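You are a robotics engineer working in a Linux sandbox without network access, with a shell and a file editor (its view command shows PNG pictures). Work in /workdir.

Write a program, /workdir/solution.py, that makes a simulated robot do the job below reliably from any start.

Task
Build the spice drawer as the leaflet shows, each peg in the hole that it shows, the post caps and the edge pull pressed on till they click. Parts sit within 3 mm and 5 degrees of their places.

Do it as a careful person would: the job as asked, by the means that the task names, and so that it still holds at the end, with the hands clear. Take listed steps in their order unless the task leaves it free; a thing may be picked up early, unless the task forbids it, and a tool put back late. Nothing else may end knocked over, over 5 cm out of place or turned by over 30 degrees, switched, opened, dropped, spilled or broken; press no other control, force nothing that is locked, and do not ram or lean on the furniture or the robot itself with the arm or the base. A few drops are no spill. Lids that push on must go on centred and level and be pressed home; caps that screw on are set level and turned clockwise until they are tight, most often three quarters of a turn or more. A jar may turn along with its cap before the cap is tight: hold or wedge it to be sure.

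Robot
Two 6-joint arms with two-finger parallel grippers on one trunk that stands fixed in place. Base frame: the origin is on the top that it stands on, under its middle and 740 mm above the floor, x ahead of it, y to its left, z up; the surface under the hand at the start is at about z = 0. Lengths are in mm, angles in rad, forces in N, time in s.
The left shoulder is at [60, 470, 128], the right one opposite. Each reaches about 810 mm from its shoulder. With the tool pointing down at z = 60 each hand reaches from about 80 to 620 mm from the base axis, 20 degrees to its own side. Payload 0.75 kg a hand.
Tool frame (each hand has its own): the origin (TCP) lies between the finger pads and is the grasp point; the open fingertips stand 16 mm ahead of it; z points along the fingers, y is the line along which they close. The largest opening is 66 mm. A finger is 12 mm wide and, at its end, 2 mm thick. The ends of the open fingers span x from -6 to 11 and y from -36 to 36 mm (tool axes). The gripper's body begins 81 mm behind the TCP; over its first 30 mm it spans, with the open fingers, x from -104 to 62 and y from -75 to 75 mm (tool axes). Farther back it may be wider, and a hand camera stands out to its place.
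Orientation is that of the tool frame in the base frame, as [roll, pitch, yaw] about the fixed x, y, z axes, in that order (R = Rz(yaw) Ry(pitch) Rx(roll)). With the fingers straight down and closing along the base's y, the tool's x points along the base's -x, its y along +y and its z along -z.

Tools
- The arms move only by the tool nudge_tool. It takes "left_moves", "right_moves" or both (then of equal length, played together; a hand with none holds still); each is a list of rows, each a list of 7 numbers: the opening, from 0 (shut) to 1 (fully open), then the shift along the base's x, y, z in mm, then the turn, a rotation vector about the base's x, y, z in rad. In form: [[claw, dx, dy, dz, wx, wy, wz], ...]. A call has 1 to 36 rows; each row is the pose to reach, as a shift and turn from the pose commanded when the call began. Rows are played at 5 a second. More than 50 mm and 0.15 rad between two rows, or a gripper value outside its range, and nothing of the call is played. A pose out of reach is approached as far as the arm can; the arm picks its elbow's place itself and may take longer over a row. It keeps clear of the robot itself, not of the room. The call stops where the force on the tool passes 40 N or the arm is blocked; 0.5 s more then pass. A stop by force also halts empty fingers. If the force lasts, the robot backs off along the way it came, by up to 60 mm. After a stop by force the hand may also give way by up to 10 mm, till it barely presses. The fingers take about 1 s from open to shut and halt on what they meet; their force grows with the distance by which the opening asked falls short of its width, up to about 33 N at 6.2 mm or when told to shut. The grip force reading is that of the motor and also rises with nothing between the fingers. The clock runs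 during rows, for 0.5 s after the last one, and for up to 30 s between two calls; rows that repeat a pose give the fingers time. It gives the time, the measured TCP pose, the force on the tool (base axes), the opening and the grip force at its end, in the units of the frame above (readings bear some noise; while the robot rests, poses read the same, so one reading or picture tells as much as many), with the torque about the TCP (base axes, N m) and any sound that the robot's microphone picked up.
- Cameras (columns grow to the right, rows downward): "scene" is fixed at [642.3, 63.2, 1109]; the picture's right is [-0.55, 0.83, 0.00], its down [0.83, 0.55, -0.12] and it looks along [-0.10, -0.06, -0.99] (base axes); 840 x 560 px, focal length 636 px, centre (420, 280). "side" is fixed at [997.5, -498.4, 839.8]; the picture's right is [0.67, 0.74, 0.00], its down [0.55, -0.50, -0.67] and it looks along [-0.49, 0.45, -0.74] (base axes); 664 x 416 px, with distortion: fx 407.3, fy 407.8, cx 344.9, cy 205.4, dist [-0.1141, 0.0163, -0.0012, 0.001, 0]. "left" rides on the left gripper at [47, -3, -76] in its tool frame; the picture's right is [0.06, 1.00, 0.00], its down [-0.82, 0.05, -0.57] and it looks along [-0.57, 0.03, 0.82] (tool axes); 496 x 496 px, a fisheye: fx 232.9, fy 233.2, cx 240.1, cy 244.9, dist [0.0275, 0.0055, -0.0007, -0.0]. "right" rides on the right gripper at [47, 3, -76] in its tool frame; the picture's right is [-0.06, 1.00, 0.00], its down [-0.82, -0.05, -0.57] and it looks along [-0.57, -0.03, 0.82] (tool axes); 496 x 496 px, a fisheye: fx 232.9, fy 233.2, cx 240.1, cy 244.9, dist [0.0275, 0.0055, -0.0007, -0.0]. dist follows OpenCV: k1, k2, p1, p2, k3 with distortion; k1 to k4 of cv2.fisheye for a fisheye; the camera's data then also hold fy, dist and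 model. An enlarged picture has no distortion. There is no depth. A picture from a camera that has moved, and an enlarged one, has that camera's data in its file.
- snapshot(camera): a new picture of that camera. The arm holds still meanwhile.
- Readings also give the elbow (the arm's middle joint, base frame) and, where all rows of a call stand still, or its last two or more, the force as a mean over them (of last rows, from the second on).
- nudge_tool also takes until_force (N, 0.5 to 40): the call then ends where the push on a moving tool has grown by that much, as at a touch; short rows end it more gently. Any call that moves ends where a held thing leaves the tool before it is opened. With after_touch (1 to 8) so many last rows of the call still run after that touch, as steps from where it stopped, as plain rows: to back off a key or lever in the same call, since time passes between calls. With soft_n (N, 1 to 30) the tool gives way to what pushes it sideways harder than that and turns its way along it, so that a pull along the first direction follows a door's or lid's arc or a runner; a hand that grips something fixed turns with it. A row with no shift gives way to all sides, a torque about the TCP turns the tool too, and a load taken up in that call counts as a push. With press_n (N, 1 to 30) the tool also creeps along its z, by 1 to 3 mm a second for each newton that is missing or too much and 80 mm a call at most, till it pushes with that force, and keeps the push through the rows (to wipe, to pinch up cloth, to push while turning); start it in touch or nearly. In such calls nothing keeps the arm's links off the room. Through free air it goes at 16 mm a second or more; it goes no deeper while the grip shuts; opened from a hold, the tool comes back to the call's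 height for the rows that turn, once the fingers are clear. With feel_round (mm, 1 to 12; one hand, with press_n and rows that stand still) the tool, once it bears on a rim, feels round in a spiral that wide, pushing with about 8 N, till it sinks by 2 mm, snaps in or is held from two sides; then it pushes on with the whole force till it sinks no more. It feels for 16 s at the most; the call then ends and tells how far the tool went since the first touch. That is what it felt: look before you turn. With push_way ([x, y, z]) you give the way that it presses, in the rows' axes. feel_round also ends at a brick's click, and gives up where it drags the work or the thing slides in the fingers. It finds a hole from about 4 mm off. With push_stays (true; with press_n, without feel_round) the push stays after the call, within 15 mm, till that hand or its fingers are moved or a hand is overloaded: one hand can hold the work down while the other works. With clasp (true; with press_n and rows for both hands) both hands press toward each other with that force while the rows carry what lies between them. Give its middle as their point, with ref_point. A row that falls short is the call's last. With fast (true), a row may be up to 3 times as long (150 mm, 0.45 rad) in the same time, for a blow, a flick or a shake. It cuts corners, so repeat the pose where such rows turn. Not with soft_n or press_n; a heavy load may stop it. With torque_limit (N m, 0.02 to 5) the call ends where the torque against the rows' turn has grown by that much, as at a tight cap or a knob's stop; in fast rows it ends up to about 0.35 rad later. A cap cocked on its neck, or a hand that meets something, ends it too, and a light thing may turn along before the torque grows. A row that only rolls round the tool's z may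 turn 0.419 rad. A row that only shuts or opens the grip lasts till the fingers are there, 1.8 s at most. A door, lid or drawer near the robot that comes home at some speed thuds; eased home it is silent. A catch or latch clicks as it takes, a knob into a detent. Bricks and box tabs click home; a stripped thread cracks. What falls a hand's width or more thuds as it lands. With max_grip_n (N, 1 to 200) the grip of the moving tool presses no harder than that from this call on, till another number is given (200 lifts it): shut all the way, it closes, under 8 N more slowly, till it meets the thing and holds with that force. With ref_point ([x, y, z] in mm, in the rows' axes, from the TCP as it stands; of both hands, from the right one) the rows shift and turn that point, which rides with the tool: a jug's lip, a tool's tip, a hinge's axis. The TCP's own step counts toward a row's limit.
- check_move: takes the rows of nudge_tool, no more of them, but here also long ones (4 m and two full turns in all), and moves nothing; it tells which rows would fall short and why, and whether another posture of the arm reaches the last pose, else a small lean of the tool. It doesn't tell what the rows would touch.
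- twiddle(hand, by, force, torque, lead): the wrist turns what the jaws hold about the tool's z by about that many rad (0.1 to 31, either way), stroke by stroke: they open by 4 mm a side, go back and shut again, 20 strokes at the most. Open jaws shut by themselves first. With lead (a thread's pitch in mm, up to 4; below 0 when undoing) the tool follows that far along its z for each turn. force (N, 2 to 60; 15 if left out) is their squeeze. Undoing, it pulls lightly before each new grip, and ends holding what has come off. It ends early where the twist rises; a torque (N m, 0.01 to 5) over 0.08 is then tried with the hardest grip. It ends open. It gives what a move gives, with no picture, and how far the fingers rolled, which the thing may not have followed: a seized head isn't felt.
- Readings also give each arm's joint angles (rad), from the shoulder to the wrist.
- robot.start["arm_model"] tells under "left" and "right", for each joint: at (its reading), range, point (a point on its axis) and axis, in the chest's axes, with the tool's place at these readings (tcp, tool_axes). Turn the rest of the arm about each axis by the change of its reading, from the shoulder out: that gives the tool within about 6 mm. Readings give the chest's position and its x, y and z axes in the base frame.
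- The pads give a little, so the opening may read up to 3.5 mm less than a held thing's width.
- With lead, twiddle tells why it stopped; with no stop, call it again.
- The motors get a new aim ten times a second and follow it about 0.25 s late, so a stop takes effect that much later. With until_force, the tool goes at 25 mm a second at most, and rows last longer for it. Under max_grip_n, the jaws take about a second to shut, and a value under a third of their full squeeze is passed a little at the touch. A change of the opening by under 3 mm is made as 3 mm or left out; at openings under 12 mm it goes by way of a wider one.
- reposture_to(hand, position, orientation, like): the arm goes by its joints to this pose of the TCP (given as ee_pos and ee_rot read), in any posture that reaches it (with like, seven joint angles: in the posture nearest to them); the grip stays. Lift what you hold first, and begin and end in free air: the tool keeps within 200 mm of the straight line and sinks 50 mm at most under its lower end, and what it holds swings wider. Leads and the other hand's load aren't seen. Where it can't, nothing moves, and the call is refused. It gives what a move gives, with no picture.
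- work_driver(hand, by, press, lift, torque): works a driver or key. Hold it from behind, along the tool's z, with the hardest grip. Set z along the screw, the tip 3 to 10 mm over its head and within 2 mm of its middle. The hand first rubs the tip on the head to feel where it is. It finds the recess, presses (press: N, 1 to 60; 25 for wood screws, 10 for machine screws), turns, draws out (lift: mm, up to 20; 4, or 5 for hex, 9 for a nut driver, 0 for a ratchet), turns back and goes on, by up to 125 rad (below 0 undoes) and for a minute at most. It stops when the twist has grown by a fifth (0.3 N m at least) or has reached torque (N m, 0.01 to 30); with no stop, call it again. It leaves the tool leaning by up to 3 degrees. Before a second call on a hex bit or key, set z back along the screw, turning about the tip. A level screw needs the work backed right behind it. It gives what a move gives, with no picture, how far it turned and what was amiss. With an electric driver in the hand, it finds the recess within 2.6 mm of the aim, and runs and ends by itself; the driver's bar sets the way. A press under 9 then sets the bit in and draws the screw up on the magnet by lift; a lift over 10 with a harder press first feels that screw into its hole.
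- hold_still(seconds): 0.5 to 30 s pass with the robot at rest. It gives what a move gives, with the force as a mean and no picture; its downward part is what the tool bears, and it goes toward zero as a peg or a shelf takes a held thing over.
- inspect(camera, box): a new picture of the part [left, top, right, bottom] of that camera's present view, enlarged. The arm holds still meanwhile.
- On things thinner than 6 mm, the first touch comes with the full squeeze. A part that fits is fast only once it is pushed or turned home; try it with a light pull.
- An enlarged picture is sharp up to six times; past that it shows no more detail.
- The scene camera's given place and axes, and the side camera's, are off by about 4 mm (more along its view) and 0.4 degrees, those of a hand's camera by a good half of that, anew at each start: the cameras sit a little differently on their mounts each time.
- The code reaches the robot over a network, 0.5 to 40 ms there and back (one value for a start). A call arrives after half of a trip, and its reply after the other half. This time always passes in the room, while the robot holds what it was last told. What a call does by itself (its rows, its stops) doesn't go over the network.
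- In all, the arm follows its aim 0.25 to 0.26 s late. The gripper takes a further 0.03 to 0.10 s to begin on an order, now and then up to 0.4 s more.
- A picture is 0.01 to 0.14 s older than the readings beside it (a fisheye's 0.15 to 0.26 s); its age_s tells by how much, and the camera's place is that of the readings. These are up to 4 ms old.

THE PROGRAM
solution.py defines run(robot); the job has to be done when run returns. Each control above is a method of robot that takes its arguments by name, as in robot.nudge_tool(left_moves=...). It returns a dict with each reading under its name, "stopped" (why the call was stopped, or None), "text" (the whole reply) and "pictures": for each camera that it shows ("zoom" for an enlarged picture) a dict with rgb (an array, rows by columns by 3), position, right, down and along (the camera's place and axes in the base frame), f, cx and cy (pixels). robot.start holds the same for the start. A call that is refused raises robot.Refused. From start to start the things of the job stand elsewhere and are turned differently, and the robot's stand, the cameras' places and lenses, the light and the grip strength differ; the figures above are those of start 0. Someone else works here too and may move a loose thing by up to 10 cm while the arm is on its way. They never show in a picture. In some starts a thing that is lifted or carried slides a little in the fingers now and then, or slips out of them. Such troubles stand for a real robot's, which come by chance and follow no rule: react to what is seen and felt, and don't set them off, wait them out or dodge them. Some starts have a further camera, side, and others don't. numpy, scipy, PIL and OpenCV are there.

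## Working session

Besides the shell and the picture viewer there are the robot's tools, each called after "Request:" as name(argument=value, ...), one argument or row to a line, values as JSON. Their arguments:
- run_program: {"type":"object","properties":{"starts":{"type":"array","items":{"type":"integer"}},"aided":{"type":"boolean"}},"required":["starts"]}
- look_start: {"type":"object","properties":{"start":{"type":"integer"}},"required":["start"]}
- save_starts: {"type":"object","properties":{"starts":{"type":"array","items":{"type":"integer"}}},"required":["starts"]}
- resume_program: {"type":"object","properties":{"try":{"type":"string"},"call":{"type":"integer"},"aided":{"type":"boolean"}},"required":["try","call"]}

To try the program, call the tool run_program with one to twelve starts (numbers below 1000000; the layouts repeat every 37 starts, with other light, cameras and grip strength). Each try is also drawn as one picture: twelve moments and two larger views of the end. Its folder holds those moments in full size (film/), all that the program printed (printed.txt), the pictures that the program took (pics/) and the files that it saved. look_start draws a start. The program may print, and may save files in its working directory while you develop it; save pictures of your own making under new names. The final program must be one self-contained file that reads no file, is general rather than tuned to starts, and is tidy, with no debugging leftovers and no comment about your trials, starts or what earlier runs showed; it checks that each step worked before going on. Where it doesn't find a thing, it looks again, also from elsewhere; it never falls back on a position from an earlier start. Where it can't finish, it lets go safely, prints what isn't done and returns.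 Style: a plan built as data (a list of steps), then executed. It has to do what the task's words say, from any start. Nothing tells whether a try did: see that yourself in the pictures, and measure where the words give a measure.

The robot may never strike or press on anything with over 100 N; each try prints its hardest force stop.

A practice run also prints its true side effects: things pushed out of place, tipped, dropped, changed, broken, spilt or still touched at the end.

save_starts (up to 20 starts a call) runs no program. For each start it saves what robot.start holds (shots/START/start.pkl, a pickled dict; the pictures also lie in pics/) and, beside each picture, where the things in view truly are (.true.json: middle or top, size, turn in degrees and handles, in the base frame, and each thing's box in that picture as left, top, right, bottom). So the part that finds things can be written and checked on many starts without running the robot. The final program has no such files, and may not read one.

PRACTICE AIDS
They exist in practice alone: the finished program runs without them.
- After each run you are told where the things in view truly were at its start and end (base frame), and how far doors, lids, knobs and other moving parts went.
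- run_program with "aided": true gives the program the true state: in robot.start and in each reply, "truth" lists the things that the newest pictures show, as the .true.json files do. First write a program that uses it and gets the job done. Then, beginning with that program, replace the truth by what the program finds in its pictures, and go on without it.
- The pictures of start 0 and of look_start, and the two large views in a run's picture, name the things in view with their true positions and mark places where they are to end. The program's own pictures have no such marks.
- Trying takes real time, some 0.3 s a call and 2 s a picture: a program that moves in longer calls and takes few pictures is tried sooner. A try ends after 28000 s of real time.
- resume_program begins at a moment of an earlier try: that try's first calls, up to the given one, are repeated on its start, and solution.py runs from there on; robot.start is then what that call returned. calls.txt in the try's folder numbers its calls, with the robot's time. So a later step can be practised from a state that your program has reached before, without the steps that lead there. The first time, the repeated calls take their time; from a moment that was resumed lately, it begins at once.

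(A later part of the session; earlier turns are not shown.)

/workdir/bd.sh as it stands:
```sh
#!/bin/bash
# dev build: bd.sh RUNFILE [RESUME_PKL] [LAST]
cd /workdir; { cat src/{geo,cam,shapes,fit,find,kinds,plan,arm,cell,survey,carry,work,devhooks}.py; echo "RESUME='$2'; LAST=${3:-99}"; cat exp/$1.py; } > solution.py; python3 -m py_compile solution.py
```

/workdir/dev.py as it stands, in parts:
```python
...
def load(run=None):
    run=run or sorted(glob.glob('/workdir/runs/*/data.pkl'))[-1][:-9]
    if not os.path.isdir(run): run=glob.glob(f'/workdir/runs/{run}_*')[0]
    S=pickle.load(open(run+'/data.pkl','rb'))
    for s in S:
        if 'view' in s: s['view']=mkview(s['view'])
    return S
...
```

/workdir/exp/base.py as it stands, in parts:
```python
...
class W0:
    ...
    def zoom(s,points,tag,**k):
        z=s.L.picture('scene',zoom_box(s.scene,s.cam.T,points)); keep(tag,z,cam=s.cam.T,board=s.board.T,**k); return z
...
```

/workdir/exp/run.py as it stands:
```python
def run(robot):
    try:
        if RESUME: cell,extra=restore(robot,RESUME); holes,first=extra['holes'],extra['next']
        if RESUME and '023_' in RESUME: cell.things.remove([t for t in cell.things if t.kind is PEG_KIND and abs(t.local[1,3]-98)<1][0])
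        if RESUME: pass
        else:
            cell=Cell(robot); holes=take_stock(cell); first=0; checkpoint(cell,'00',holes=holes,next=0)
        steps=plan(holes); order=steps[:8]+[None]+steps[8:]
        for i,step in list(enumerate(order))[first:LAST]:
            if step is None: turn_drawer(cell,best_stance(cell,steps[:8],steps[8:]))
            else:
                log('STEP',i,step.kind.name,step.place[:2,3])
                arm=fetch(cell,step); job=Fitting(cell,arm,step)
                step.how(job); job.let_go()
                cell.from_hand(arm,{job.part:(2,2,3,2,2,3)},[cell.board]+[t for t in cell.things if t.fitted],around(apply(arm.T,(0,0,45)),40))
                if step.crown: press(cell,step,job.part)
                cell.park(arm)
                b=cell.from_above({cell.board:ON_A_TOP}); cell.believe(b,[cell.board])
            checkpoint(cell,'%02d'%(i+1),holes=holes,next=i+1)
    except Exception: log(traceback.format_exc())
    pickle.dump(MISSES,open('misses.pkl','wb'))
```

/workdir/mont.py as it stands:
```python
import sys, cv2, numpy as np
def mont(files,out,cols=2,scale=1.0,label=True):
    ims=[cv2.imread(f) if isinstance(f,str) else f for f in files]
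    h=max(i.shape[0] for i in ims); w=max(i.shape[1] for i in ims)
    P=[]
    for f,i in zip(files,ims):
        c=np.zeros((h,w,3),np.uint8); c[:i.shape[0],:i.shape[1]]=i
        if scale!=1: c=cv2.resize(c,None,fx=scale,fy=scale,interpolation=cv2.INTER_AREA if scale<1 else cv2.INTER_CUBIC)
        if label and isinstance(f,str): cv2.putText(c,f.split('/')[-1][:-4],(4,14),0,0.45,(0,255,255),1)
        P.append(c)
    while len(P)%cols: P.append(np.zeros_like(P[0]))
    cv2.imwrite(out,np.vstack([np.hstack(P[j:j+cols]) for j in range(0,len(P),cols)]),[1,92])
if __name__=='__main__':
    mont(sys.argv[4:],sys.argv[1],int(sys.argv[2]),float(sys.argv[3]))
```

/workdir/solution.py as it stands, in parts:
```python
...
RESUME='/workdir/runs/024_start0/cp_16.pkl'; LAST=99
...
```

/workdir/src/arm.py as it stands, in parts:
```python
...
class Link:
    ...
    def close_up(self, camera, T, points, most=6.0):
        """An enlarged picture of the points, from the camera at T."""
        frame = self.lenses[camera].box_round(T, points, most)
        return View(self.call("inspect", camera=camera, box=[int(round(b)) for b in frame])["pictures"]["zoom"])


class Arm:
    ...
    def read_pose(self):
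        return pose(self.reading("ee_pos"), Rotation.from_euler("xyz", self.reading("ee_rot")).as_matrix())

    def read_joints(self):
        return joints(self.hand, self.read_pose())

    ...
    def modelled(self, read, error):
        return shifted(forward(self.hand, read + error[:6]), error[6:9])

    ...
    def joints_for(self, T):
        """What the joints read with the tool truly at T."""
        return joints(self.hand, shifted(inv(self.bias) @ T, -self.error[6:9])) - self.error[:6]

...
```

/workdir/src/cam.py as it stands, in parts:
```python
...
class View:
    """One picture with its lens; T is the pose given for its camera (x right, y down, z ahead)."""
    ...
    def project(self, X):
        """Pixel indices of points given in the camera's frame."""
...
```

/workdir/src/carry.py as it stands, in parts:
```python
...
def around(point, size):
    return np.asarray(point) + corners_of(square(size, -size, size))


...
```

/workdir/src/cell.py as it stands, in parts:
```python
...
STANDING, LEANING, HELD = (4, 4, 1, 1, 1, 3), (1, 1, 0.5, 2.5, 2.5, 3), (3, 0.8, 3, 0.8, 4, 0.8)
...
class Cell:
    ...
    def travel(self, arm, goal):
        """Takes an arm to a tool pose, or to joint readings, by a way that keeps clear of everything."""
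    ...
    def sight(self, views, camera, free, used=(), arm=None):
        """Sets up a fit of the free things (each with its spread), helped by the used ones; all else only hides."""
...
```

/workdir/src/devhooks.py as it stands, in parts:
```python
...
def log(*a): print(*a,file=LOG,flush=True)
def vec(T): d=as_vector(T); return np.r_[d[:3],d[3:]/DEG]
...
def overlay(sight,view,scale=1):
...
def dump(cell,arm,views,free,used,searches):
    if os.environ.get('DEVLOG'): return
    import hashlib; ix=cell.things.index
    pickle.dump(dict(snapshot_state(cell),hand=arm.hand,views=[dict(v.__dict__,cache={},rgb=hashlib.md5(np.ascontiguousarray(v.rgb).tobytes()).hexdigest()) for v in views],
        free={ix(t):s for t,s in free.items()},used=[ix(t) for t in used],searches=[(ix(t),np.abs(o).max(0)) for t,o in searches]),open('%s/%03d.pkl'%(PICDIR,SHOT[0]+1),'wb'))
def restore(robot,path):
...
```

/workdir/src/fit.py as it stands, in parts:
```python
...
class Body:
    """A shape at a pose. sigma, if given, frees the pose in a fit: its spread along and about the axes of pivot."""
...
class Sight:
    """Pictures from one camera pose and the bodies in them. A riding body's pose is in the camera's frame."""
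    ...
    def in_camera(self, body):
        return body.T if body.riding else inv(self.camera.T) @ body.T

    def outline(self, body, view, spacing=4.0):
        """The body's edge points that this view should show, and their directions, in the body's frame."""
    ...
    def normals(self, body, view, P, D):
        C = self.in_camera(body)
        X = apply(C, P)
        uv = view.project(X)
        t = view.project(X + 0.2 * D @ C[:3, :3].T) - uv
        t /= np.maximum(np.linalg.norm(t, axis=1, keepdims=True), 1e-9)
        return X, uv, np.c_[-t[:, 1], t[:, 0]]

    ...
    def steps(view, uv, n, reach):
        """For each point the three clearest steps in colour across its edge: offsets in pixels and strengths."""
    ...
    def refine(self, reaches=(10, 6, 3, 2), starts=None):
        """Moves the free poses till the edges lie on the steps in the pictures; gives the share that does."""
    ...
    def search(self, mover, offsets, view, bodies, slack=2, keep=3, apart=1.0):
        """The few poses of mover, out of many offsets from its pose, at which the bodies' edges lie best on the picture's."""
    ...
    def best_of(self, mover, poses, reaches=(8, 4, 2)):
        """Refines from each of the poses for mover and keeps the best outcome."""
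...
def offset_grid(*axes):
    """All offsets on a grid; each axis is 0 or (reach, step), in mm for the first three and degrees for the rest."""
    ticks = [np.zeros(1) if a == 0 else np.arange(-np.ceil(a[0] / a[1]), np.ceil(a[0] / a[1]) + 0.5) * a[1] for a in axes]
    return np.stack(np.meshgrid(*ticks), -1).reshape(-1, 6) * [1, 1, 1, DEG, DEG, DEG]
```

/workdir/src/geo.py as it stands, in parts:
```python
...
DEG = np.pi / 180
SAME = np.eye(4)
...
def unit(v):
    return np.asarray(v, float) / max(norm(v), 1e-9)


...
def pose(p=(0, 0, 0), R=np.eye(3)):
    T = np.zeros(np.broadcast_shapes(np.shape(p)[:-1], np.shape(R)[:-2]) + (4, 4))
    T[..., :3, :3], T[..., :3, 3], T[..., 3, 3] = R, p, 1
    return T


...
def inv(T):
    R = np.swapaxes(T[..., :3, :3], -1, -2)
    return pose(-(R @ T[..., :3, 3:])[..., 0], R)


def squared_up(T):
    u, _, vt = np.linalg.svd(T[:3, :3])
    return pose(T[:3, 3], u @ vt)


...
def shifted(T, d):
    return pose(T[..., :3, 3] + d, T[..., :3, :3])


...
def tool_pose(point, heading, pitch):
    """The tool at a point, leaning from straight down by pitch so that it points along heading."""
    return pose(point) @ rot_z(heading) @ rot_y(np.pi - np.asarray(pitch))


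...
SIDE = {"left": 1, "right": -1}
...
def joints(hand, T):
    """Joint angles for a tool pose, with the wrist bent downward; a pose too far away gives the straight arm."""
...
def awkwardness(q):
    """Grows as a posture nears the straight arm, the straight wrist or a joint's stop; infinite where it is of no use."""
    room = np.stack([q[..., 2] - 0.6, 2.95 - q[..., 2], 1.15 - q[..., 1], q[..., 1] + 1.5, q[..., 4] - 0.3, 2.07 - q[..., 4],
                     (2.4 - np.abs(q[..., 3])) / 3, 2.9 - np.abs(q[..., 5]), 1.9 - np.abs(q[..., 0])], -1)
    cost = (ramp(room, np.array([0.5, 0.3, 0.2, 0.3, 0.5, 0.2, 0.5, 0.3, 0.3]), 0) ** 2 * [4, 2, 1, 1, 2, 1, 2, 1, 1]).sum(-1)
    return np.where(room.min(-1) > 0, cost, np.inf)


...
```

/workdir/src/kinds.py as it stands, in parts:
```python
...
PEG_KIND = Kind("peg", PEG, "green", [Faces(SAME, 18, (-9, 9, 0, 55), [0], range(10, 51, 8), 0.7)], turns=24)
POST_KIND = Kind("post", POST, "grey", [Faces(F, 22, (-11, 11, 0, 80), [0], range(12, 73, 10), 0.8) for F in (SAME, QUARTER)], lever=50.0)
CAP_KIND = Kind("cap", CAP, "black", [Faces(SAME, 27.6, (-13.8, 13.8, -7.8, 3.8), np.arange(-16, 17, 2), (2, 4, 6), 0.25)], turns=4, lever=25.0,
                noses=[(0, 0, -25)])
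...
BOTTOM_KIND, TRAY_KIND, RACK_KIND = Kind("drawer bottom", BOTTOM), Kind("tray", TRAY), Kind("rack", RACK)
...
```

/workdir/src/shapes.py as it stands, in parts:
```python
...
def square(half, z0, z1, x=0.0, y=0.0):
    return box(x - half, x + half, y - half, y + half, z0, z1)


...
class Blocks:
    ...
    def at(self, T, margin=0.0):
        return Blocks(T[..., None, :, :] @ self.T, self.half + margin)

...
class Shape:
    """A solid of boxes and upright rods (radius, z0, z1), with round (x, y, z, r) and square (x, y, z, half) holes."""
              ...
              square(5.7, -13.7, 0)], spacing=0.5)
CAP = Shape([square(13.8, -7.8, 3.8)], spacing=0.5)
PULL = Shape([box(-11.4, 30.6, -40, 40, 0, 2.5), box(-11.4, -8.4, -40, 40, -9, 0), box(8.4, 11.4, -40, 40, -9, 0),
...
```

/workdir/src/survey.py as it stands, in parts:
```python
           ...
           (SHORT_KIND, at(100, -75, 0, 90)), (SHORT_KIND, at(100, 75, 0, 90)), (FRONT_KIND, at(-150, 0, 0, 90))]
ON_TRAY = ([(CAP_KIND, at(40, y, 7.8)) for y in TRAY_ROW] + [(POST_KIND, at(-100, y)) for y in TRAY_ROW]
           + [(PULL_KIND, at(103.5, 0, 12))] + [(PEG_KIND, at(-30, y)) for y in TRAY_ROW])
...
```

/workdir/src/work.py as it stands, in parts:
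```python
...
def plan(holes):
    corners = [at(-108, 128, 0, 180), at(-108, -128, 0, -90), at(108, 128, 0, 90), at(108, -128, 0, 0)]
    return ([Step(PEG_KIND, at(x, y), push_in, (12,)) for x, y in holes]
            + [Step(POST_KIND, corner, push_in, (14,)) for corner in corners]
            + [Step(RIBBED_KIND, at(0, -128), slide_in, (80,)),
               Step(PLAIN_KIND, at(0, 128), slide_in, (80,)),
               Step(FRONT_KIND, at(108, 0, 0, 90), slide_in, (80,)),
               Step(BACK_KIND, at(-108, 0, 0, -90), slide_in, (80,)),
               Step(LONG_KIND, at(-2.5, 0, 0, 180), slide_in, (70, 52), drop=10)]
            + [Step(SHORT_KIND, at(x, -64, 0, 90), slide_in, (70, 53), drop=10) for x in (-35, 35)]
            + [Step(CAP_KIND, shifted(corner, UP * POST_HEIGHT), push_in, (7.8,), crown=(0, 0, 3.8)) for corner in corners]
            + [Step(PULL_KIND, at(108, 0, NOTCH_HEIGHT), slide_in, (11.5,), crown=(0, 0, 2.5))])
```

View /workdir/v/a.jpg

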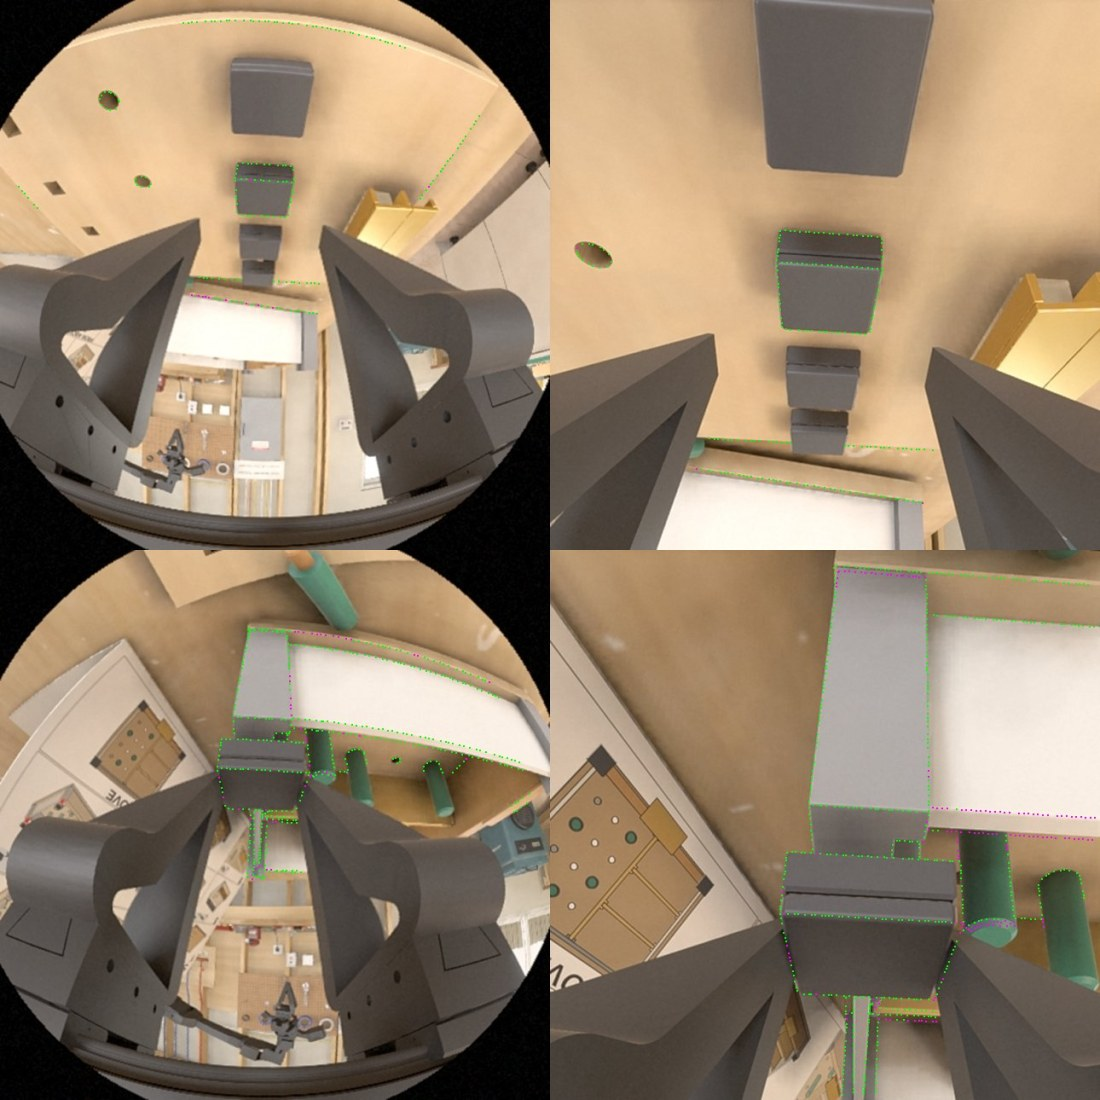

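```bash
cd /workdir && ls runs/025_start0/film; python3 -c "
import cv2
im=cv2.imread('runs/025_start0/film.png'); cv2.imwrite('v/a.jpg',im[600:],[1,90])"; cat runs/025_start0/printed.txt | head
```

```text
00_563s.png
01_593s.png
02_625s.png
03_658s.png
04_695s.png
05_732s.png
06_812s.png
07_859s.png
08_908s.png
09_957s.png
10_1014s.png
11_1025s.png
```

View /workdir/v/a.jpg

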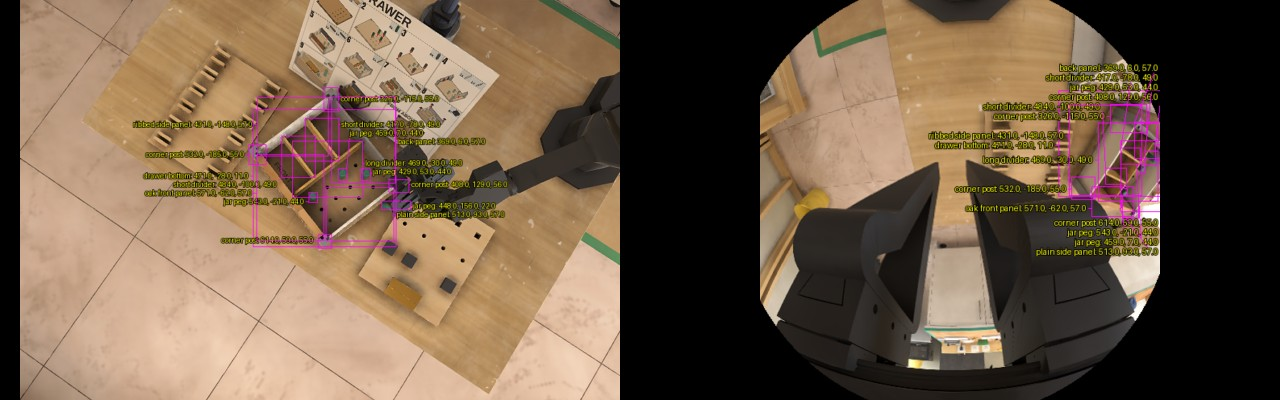

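```bash
cd /workdir && tail -1 runs/025_start0/calls.txt && cat > exp/p1.py <<'EOF'

def run(robot):
    try:
        cell,extra=restore(robot,RESUME); L,R=cell.arms['left'],cell.arms['right']
        P=np.array([409,128,105.])
        ims=[cell.link.close_up('left',L.camera,around(P,25),3).rgb]
        T=tool_pose((470,-20,175),100*DEG,0.75)
        log(awkwardness(R.joints_for(T)))
        cell.travel(R,T)
        ims.append(cell.link.close_up('right',R.camera,around(P,25),5).rgb)
        cv2.imwrite('two.jpg',np.hstack(ims)[...,::-1])
    except Exception: log(traceback.format_exc())
EOF
./bd.sh p1 /workdir/runs/024_start0/cp_16.pkl
```

```text
634 1024.5 s nudge_tool
```

Request:
resume_program(
  try="025_start0",
  call=629,
)

```text
start 0: the program ran to its end; ended at 1003 s after 3 calls; force stops 0; side effects: dr cap2 is still touched; picture: runs/026_start0/film.png
truly, at the start (base frame, mm): drawer bottom middle [489.0, -21.0, 11.0], turned 89.0 degrees; corner post middle [401.0, 197.0, 52.0], turned 91.0 degrees; corner post middle [401.0, 251.0, 52.0], turned 91.0 degrees; corner post middle [401.0, 305.0, 52.0], turned 91.0 degrees; corner post middle [400.0, 359.0, 52.0], turned 91.0 degrees; jar peg middle [304.0, 250.0, 34.0], turned 107.0 degrees; jar peg middle [471.0, 251.0, 41.0], turned 90.0 degrees; jar peg middle [471.0, 305.0, 41.0], turned 90.0 degrees; jar peg middle [619.0, 429.0, 34.0], turned -92.0 degrees; short divider middle [625.0, -410.0, 36.0], turned 90.0 degrees; short divider middle [625.0, -260.0, 36.0], turned 90.0 degrees; long divider middle [572.0, -335.0, 36.0], turned 90.0 degrees; plain side panel middle [525.0, -335.0, 44.0], turned 90.0 degrees; ribbed side panel middle [477.0, -335.0, 44.0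], turned 90.0 degrees; back panel middle [427.0, -335.0, 44.0], turned 90.0 degrees; oak front panel middle [372.0, -335.0, 44.0], turned 90.0 degrees
truly, at the end (base frame, mm): drawer bottom middle [471.0, -28.0, 11.0], turned 71.0 degrees; corner post middle [410.0, 127.0, 55.0], turned -109.0 degrees; corner post middle [532.0, -185.0, 55.0], turned 71.0 degrees; corner post middle [327.0, -115.0, 55.0], turned -19.0 degrees; corner post middle [614.0, 58.0, 55.0], turned 161.0 degrees; jar peg middle [543.0, -21.0, 44.0], turned 128.0 degrees; jar peg middle [429.0, 53.0, 44.0], turned -123.0 degrees; jar peg middle [459.0, 7.0, 44.0], turned 71.0 degrees; jar peg middle [448.0, 156.0, 22.0], turned 22.0 degrees; short divider middle [417.0, -78.0, 49.0], turned 71.0 degrees; short divider middle [484.0, -100.0, 49.0], turned 71.0 degrees; long divider middle [469.0, -30.0, 49.0], turned 162.0 degrees; plain side panel middle [512.0, 93.0, 57.0], turned 161.0 degrees; ribbed side panel middle [431.0, -148.0, 57.0], turned 161.0 degrees; back panel middle [371.0, 5.0, 57.0], turned 71.0 degrees; oak front panel middle [571.0, -62.0, 57.0], turned 71.0 degrees
```

```bash
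cd /workdir && cat $(./last)log.txt; cp $(./last)two.jpg v/a.jpg
```

```text
0.6105473902828488
```

View /workdir/v/a.jpg

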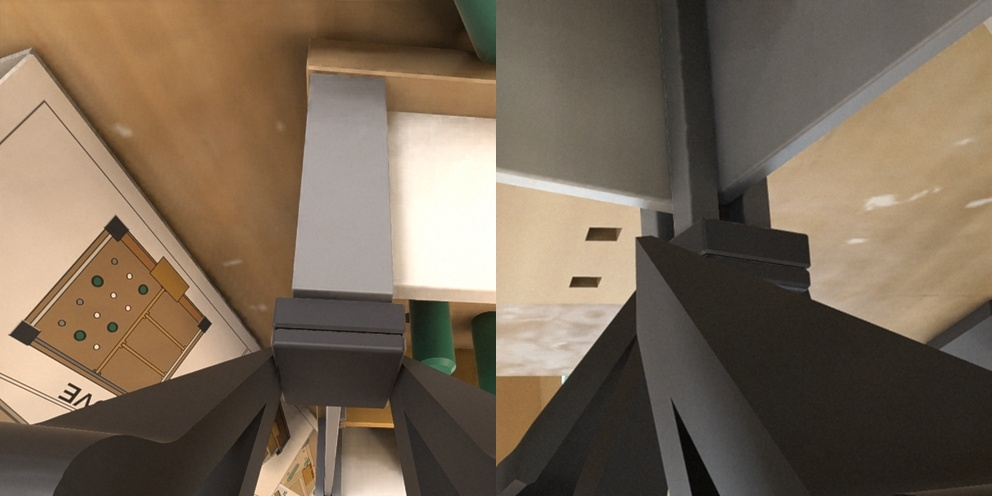

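```bash
cd /workdir && sed -n '/def fit_params/,/^def [a-z]*(/p' dev.py | head -40; cat > rp.py <<'EOF'
"""offline replay of from_hand dumps"""
import os,sys,glob,hashlib,pickle,json
os.environ['DEVLOG']='/tmp/devlog.txt'; os.environ['DEVPIC']='/tmp/seen'
for _f in 'geo cam shapes fit find kinds plan arm cell survey carry work devhooks'.split():
    exec(compile(open(f'/workdir/src/{_f}.py').read(),f'/workdir/src/{_f}.py','exec'))
np.set_printoptions(precision=1, suppress=True, linewidth=200)
def pic_index(run):
    f=run+'/index.pkl'
    if not os.path.exists(f):
        pickle.dump({hashlib.md5(np.ascontiguousarray(cv2.imread(p)[...,::-1]).tobytes()).hexdigest():p for p in glob.glob(run+'/pics/*.png')},open(f,'wb'))
    return pickle.load(open(f,'rb'))
def case(run,n):
    run=glob.glob('/workdir/runs/%s*'%run)[0] if not os.path.isdir(run) else run
    cell,d=restore(None,'%s/seen/%03d.pkl'%(run,n)); ix=pic_index(run); views=[]
    for v in d['views']:
        w=View.__new__(View); w.__dict__.update(v); w.rgb=np.ascontiguousarray(cv2.imread(ix[v['rgb']])[...,::-1]); views.append(w)
    T=cell.things
    return cell,cell.arms[d['hand']],views,{T[i]:s for i,s in d['free'].items()},[T[i] for i in d['used']],[(T[i],o) for i,o in d['searches']]
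def cases(run): return sorted(int(os.path.basename(p)[:3]) for p in glob.glob('/workdir/runs/%s*/seen/*.pkl'%run))
def residuals(sight,body,view,reach=4):
    """edge points (body frame), outward-signed misses in mm, ok mask"""
    P,D=sight.outline(body,view,3); X,uv,n=sight.normals(body,view,P,D); pl,st=sight.steps(view,uv,n,reach)
    G=np.stack([((view.project(X+0.05*e)-uv)*n).sum(1)/0.05 for e in np.eye(3)],1)@sight.in_camera(body)[:3,:3]
    return P,D,G,pl,st
EOF
cat > /tmp/d1.py <<'EOF'
from rp import *
for n in (1,2):
  for half in (13.8,14.0,14.2,14.4):
    row=[]
    for h in (11.6,12,12.4):
        cell,arm,views,free,used,_=case('025',n); part=next(iter(free))
        part.kind.shape=Shape([square(half,-7.8,h-7.8)],spacing=.5)
        cam=Body(None,arm.camera,(2.5,2.5,2.5,1,1,1)); sight,b=cell.sight(views,cam,{part:(4,4,4,.3,.3,2)},used,arm); sight.refine((8,5,3,2))
        tray=[t for t in cell.things if t.kind is TRAY_KIND][0]
        row.append('%s %.2f'%((inv(tray.T)@b[part].T)[:3,3],b[part].score))
    print(n,half,*row)
EOF
./py /tmp/d1.py
```

```text
def fit_params(make,p0,sights,iters=3,sig=1.0,reach=4):
    """make(p)->Shape; sights: list of (Sight, body). Coordinate-free Gauss-Newton over shape params by score sampling."""
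    p=np.array(p0,float)
    def score(p,ref=False):
        sh=make(*p); tot=0
        for S,b in sights:
            b.shape=sh
            if ref: S.refine((reach,2))
            for v in S.views:
                P,D=S.outline(b,v,2.0)
                if len(P):
                    pl,st=S.steps(v,*S.normals(b,v,P,D)[1:],3)
                    tot+=(np.clip(st/.1,0,1)*np.exp(-(pl/1.2)**2)).max(1).mean()
        return tot
    for it in range(iters):
        score(p,True)
        for k in range(len(p)):
            ds=np.arange(-10,11)*sig/10/(1+it); sc=[score(p+np.eye(len(p))[k]*d) for d in ds]
            p[k]+=ds[np.argmax(np.convolve(sc,[.25,.5,.25],'same'))]
        print(p,score(p,True))
    return p
def truth(s):
1 13.8 [40.  28.1  9.9] 0.97 [40.1 27.7  9.1] 0.93 [40.1 28.   9. ] 0.83
1 14.0 [40.1 26.7  8.4] 0.96 [40.1 26.2  7.6] 0.95 [40.1 26.6  7.5] 0.96
1 14.2 [40.1 24.9  6.6] 0.95 [40.1 24.9  6.3] 0.95 [40.1 24.9  5.9] 0.95
1 14.4 [39.  32.8 13.4] 0.62 [40.1 23.3  4.6] 0.95 [40.1 23.3  4.2] 0.95
2 13.8 [40.3 29.   9.8] 0.95 [40.3 28.5  9. ] 0.93 [40.4 27.8  8.3] 0.82
2 14.0 [40.3 27.9  8.7] 0.95 [40.3 27.3  7.9] 0.93 [40.4 26.2  7.3] 0.76
2 14.2 [40.3 26.2  7.4] 0.94 [40.4 26.3  7. ] 0.94 [40.4 25.3  6.1] 0.80
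2 14.4 [40.4 24.8  6.1] 0.93 [40.4 24.8  5.7] 0.93 [40.4 24.8  5.3] 0.93
```

```bash
cd /workdir && sed -i 's/CAP = Shape(\[square(13.8, -7.8, 3.8)\]/CAP = Shape([square(14, -8, 3.9)]/' src/shapes.py && sed -i 's/Faces(SAME, 27.6, (-13.8, 13.8, -7.8, 3.8)/Faces(SAME, 28, (-14, 14, -8, 4)/' src/kinds.py && sed -i 's/at(40, y, 7.8)/at(40, y, 8)/' src/survey.py && sed -i 's/(7.8,), crown=(0, 0, 3.8)/(8,), crown=(0, 0, 4)/' src/work.py && ls runs/026_start0/pics && cat > /tmp/d2.py <<'EOF'
from rp import *
def loadpic(f):
    p=json.load(open(f[:-4]+'.json')); p['rgb']=cv2.imread(f)[...,::-1].copy(); return View(p)
cell,arm,views,free,used,_=case('025',3); part=arm.load
post=[t for t in cell.things if t.kind is POST_KIND and t.local[0,3]<0 and t.local[1,3]>0][0]
goal=post.T@at(0,0,80)
cam=Body(None,arm.camera,(2.5,2.5,2.5,1,1,1)); sight,b=cell.sight(views,cam,{part:HELD,post:(1,1,.1,1,1,3)},used,arm); sight.refine((8,5,3,2))
print(vec(inv(goal)@cam.T@b[part].T),vec(inv(post.T)@b[post].T),b[part].score,b[post].score, vec(inv(arm.camera)@cam.T))
ims=[]
for f,hand in zip(sorted(glob.glob('runs/026_start0/pics/*zoom.png')),('left','right')):
    v=loadpic(f); a=cell.arms[hand]
    read=joints(hand,v.T@inv(inv(a.read_pose())@SAME if 0 else SAME)@inv(pose((47,-3*SIDE[hand],-76),a.mount[:3,:3])))
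    C=a.modelled(read,a.error)@a.camera_in_tool
    if hand=='left': C=cam.T@inv(a.modelled(a.read_joints(),a.error)@a.camera_in_tool)@C; capT=C@b[part].T
    c=Body(None,C,(4,4,4,1.5,1.5,1.5)); bodies=[Body(t.kind.shape,t.T,(1,1,.1,1,1,3) if t is post else None) for t in used]+[Body(CAP,capT,(3,3,3,2,2,2))]
    s=Sight([v],c,bodies); s.best_of(c,s.search(c,offset_grid((6,1),(6,1),0,(2,.5),(2,.5),(1,1)),v,bodies[:-1],slack=3),(12,8,5,3,2))
    print(hand,vec(inv(goal)@capT),vec(inv(goal)@bodies[-1].T),bodies[-1].score,vec(inv(C)@c.T),vec(inv(post.T)@bodies[used.index(post)].T)); ims.append(overlay(s,v,1.2))
cv2.imwrite('v/a.jpg',np.hstack(ims))
EOF
./py /tmp/d2.py
```

```text
688_zoom.json
688_zoom.png
690_zoom.json
690_zoom.png
[  -0.5    0.8   20.9    0.6    1.4 -179.9] [ 0.2 -0.7  0.  -0.1 -0.2  1.4] 0.7924926311846519 0.8795106305233753 [ 0.6 -0.4 -1.3 -0.3 -0.2 -0.2]
left [  -0.4    4.8    9.    -1.     5.1 -179.3] [  -0.2    6.1    8.9   -1.5    4.3 -179. ] 0.8690839991222123 [-0.8  0.9  0.9  0.3 -0.   0.1] [-0.2 -0.1  0.  -0.7 -0.  -0.2]
right [  -0.4    4.8    9.    -1.     5.1 -179.3] [  -1.7    7.5   10.    -0.6    5.7 -179.7] 0.3959539202074453 [-0.9  1.  -2.6  0.1  0.3  0.3] [ 0.7  0.   0.   0.5  0.  -0.1]
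```

View /workdir/v/a.jpg

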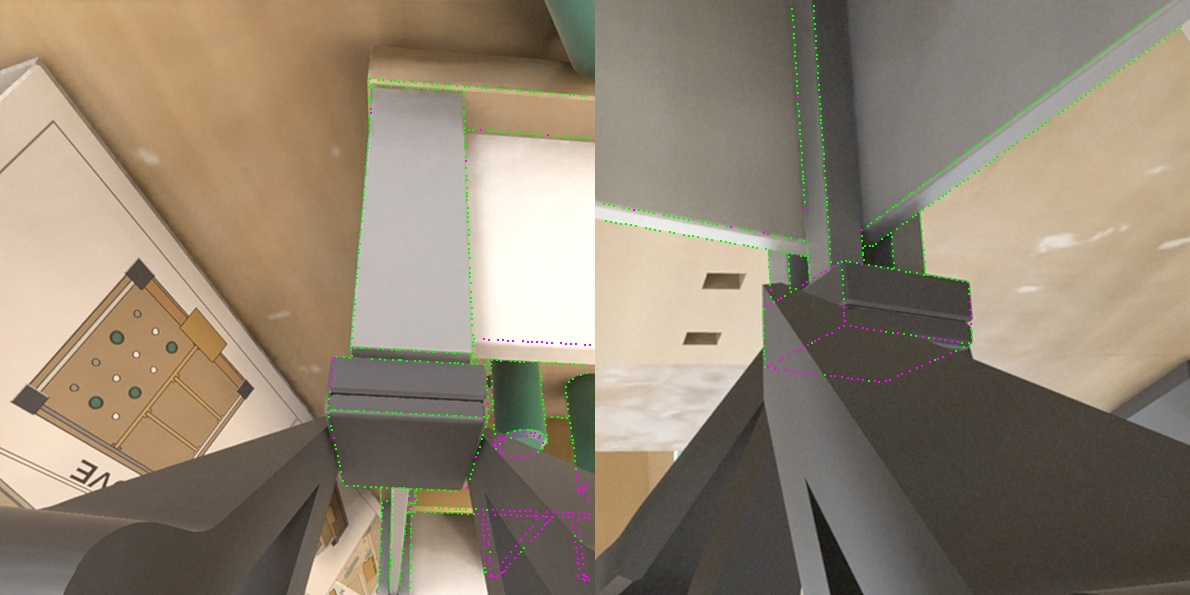

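```bash
cd /workdir && cat > /tmp/d3.py <<'EOF'
from rp import *
cell,arm,views,free,used,_=case('025',3); part=arm.load
im=(255*(views[1].rgb[...,::-1]/255.)**.5).astype(np.uint8)
a=cv2.resize(im[255:420,190:390],None,fx=3,fy=3,interpolation=cv2.INTER_CUBIC)
c2=case('025',2); im=(255*(c2[2][1].rgb[...,::-1]/255.)**.5).astype(np.uint8)
b=cv2.resize(im[0:330,150:400],None,fx=1.5,fy=1.5,interpolation=cv2.INTER_CUBIC)
c=cv2.resize(im[200:310,190:320],None,fx=4.5,fy=4.5,interpolation=cv2.INTER_CUBIC)[:,70:-60]
cv2.imwrite('v/a.jpg',np.hstack([a,b,c]),[1,92])
for d in np.arange(-4,10.1,1):
    sight,bs=cell.sight(views,Body(None,arm.camera),{part:HELD},(),arm); b=bs[part]
    ray=unit(b.T[:3,3]); b.T=shifted(b.T,ray*d); T0=b.T.copy()
    Rz=np.array([np.cross([0,1,0],ray),np.cross(ray,np.cross([0,1,0],ray)),ray]).T
    b.pivot=squared_up(inv(b.T)@pose(b.T[:3,3],Rz)); b.sigma=np.r_[3,3,.001,np.array([.3,.3,.3])*DEG]
    sight.refine((8,5,3,2)); print(d,'%.2f'%b.score,vec(inv(T0@b.pivot)@b.T@b.pivot))
EOF
./py /tmp/d3.py
```

```text
-4.0 0.41 [-0.   0.1  0.   0.1  0.  -0. ]
-3.0 0.48 [ 0.1  0.1  0.   0.1 -0.  -0.1]
-2.0 0.60 [ 0.4  0.   0.   0.3  0.  -0.1]
-1.0 0.63 [ 0.3 -0.   0.   0.3 -0.  -0.1]
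0.0 0.68 [-0.  -0.  -0.   0.   0.  -0.2]
1.0 0.76 [-0.1 -0.   0.  -0.1 -0.  -0.1]
2.0 0.78 [-0.3 -0.   0.  -0.3 -0.  -0.1]
3.0 0.69 [ 0.  -0.2  0.  -0.1  0.  -0.1]
4.0 0.64 [ 0.1 -0.3 -0.   0.1  0.  -0.1]
5.0 0.55 [ 0.2 -0.4  0.   0.1 -0.  -0.1]
6.0 0.56 [-0.1  0.4  0.  -0.3  0.  -0.1]
7.0 0.49 [-0.2  0.3  0.  -0.3 -0.  -0. ]
8.0 0.41 [ 0.2  0.3  0.  -0.1 -0.  -0.1]
9.0 0.38 [ 0.4  0.2  0.  -0.1  0.  -0.1]
10.0 0.37 [ 0.6  0.1  0.  -0.   0.  -0.1]
```

View /workdir/v/a.jpg

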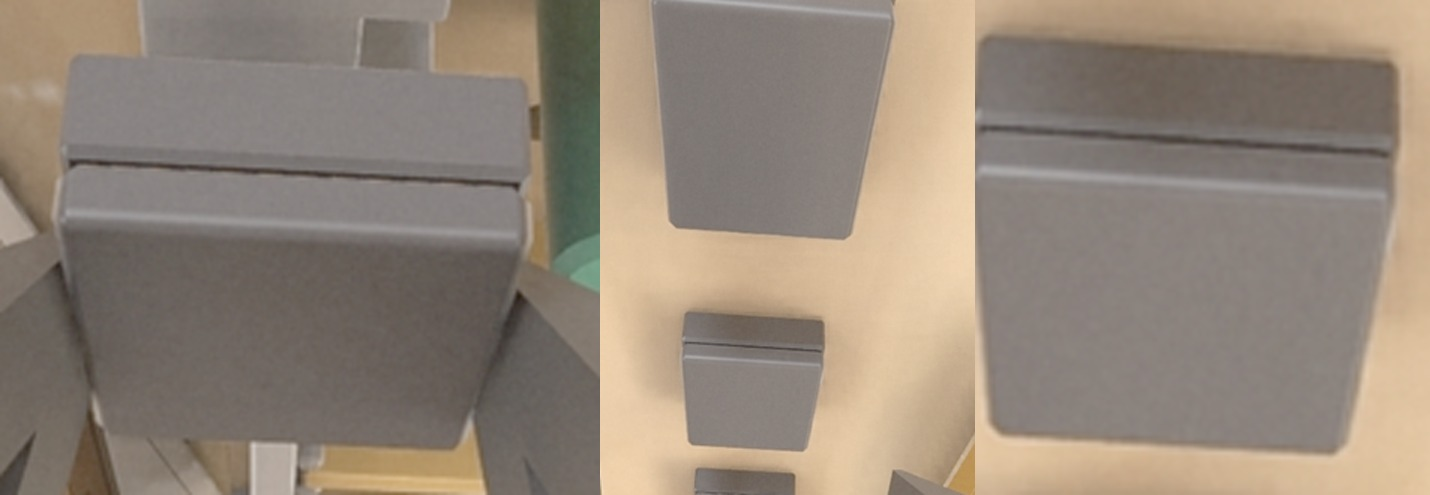

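```bash
cd /workdir && python3 - <<'EOF'
s=open('exp/run.py').read()
s=s.replace("\n        if RESUME and '023_' in RESUME: cell.things.remove([t for t in cell.things if t.kind is PEG_KIND and abs(t.local[1,3]-98)<1][0])\n        if RESUME: pass","")
open('exp/run.py','w').write(s)
s=s.replace("order=steps[:8]+[None]+steps[8:]","order=steps[:8]+[None]+[steps[i] for i in (10,19,15,18)]")
open('exp/run2.py','w').write(s)
EOF
./bd.sh run2
```

```text
(no output)
```

Request:
run_program(
  starts=[1,2],
)

```text
start 1: the program ran to its end; ended at 429 s after 244 calls; force stops 0; side effects: none; picture: runs/027_start1/film.png
truly, at the start (base frame, mm): drawer bottom middle [512.0, -37.0, 11.0], turned 93.0 degrees; corner post middle [410.0, 194.0, 52.0], turned 90.0 degrees; corner post middle [410.0, 248.0, 52.0], turned 90.0 degrees; corner post middle [410.0, 302.0, 52.0], turned 90.0 degrees; corner post middle [410.0, 356.0, 52.0], turned 90.0 degrees; jar peg middle [499.0, 483.0, 34.0], turned -45.0 degrees; jar peg middle [480.0, 248.0, 41.0], turned 90.0 degrees; jar peg middle [480.0, 302.0, 41.0], turned 90.0 degrees; jar peg middle [583.0, 140.0, 34.0], turned -102.0 degrees; short divider middle [625.0, -410.0, 36.0], turned 90.0 degrees; short divider middle [625.0, -260.0, 36.0], turned 90.0 degrees; long divider middle [572.0, -335.0, 36.0], turned 90.0 degrees; plain side panel middle [525.0, -335.0, 44.0], turned 90.0 degrees; ribbed side panel middle [478.0, -335.0, 44.0], turned 90.0 degrees; back panel middle [428.0, -335.0, 44.0], turned 90.0 degrees; oak front panel middle [287.0, -360.0, 11.0], turned -97.0 degrees
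truly, at the end (base frame, mm): drawer bottom middle [512.0, -37.0, 11.0], turned 93.0 degrees; corner post middle [398.0, 85.0, 55.0], turned -87.0 degrees; corner post middle [409.0, 248.0, 52.0], turned 90.0 degrees; corner post middle [614.0, 96.0, 55.0], turned -177.0 degrees; corner post middle [411.0, -171.0, 55.0], turned 3.0 degrees; jar peg middle [577.0, -4.0, 44.0], turned 3.0 degrees; jar peg middle [443.0, 24.0, 44.0], turned 148.0 degrees; jar peg middle [489.0, -9.0, 44.0], turned 101.0 degrees; jar peg middle [530.0, 62.0, 44.0], turned -98.0 degrees; short divider middle [625.0, -410.0, 36.0], turned 90.0 degrees; short divider middle [625.0, -260.0, 36.0], turned 90.0 degrees; long divider middle [572.0, -335.0, 36.0], turned 90.0 degrees; plain side panel middle [525.0, -335.0, 44.0], turned 90.0 degrees; ribbed side panel middle [478.0, -335.0, 44.0], turned 90.0 degrees; back panel middle [428.0, -335.0, 44.0], turned 90.0 degrees; oak front panel middle [287.0, -360.0, 11.0], turned -97.0 degrees

start 2: the program ran to its end; ended at 560 s after 326 calls; force stops 0; side effects: dr peg2 on the floor; dr front is still touched; picture: runs/027_start2/film.png
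truly, at the start (base frame, mm): drawer bottom middle [504.0, 0.0, 11.0], turned 94.0 degrees; corner post middle [410.0, 194.0, 52.0], turned 90.0 degrees; corner post middle [410.0, 248.0, 52.0], turned 90.0 degrees; corner post middle [410.0, 302.0, 52.0], turned 90.0 degrees; corner post middle [410.0, 356.0, 52.0], turned 90.0 degrees; jar peg middle [666.0, 59.0, 34.0], turned -40.0 degrees; jar peg middle [480.0, 248.0, 41.0], turned 90.0 degrees; jar peg middle [480.0, 302.0, 41.0], turned 90.0 degrees; jar peg middle [258.0, 272.0, 34.0], turned -9.0 degrees; short divider middle [625.0, -410.0, 36.0], turned 90.0 degrees; short divider middle [625.0, -260.0, 36.0], turned 90.0 degrees; long divider middle [572.0, -335.0, 36.0], turned 90.0 degrees; plain side panel middle [525.0, -335.0, 44.0], turned 90.0 degrees; ribbed side panel middle [477.0, -335.0, 44.0], turned 90.0 degrees; back panel middle [427.0, -335.0, 44.0], turned 90.0 degrees; oak front panel middle [372.0, -335.0, 44.0], turned 90.0 degrees
truly, at the end (base frame, mm): drawer bottom middle [693.0, -186.0, 13.0], turned 25.0 degrees; corner post middle [614.0, 101.0, 11.0], turned -178.0 degrees; corner post middle [365.0, -153.0, 11.0], turned 80.0 degrees; corner post middle [572.0, 11.0, 11.0], turned 176.0 degrees; corner post middle [444.0, 67.0, 11.0], turned 124.0 degrees; jar peg middle [744.0, -207.0, -8.0], turned -62.0 degrees; jar peg middle [304.0, 56.0, 9.0], turned 171.0 degrees; jar peg middle [1188.0, -334.0, -731.0], turned -128.0 degrees; jar peg middle [303.0, -14.0, 9.0], turned 2.0 degrees; short divider middle [601.0, -442.0, 36.0], turned 91.0 degrees; short divider middle [635.0, -277.0, 22.0], turned 58.0 degrees; long divider middle [547.0, -390.0, 36.0],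 turned 91.0 degrees; plain side panel middle [498.0, -397.0, 44.0], turned 91.0 degrees; ribbed side panel middle [451.0, -378.0, 44.0], turned 91.0 degrees; back panel middle [401.0, -378.0, 44.0], turned 91.0 degrees; oak front panel middle [614.0, -42.0, 71.0], turned 68.0 degrees
```

```bash
cd /workdir; for r in $(./last 2); do echo $r; sed -n '/checkpoint 09/,$p' ${r}log.txt | cut -c1-200 | sed -e 's/drawer //' -e 's/hand //' | grep -v "above" | sed -n '/STEP 10/,$p' | head -50; tail -3 ${r}log.txt; done
```

```text
/workdir/runs/027_start1/
    raise Trouble(f"no way to get a {step.kind.name} to its place")
<run_path>.Trouble: no way to get a post to its place

/workdir/runs/027_start2/
    raise Trouble(f"the {part.kind.name} can't be made out in the fingers")
<run_path>.Trouble: the oak front panel can't be made out in the fingers
```

```bash
cd /workdir; ls; ls runs | tail -8; wc -l src/*.py; grep -n "STEP" runs/027_start2/printed.txt | head -30
```

```text
__pycache__
b.sh
bd.sh
be.sh
dev.py
exp
last
mont.py
pics
py
rp.py
runs
shots
solution.py
src
start0
v
022_start13
022_start5
023_start0
024_start0
025_start0
026_start0
027_start1
027_start2
   230 src/arm.py
    97 src/cam.py
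   133 src/carry.py
   169 src/cell.py
    65 src/devhooks.py
   118 src/find.py
   215 src/fit.py
   162 src/geo.py
   107 src/kinds.py
   142 src/plan.py
   195 src/shapes.py
   161 src/survey.py
   232 src/work.py
  2026 total
```

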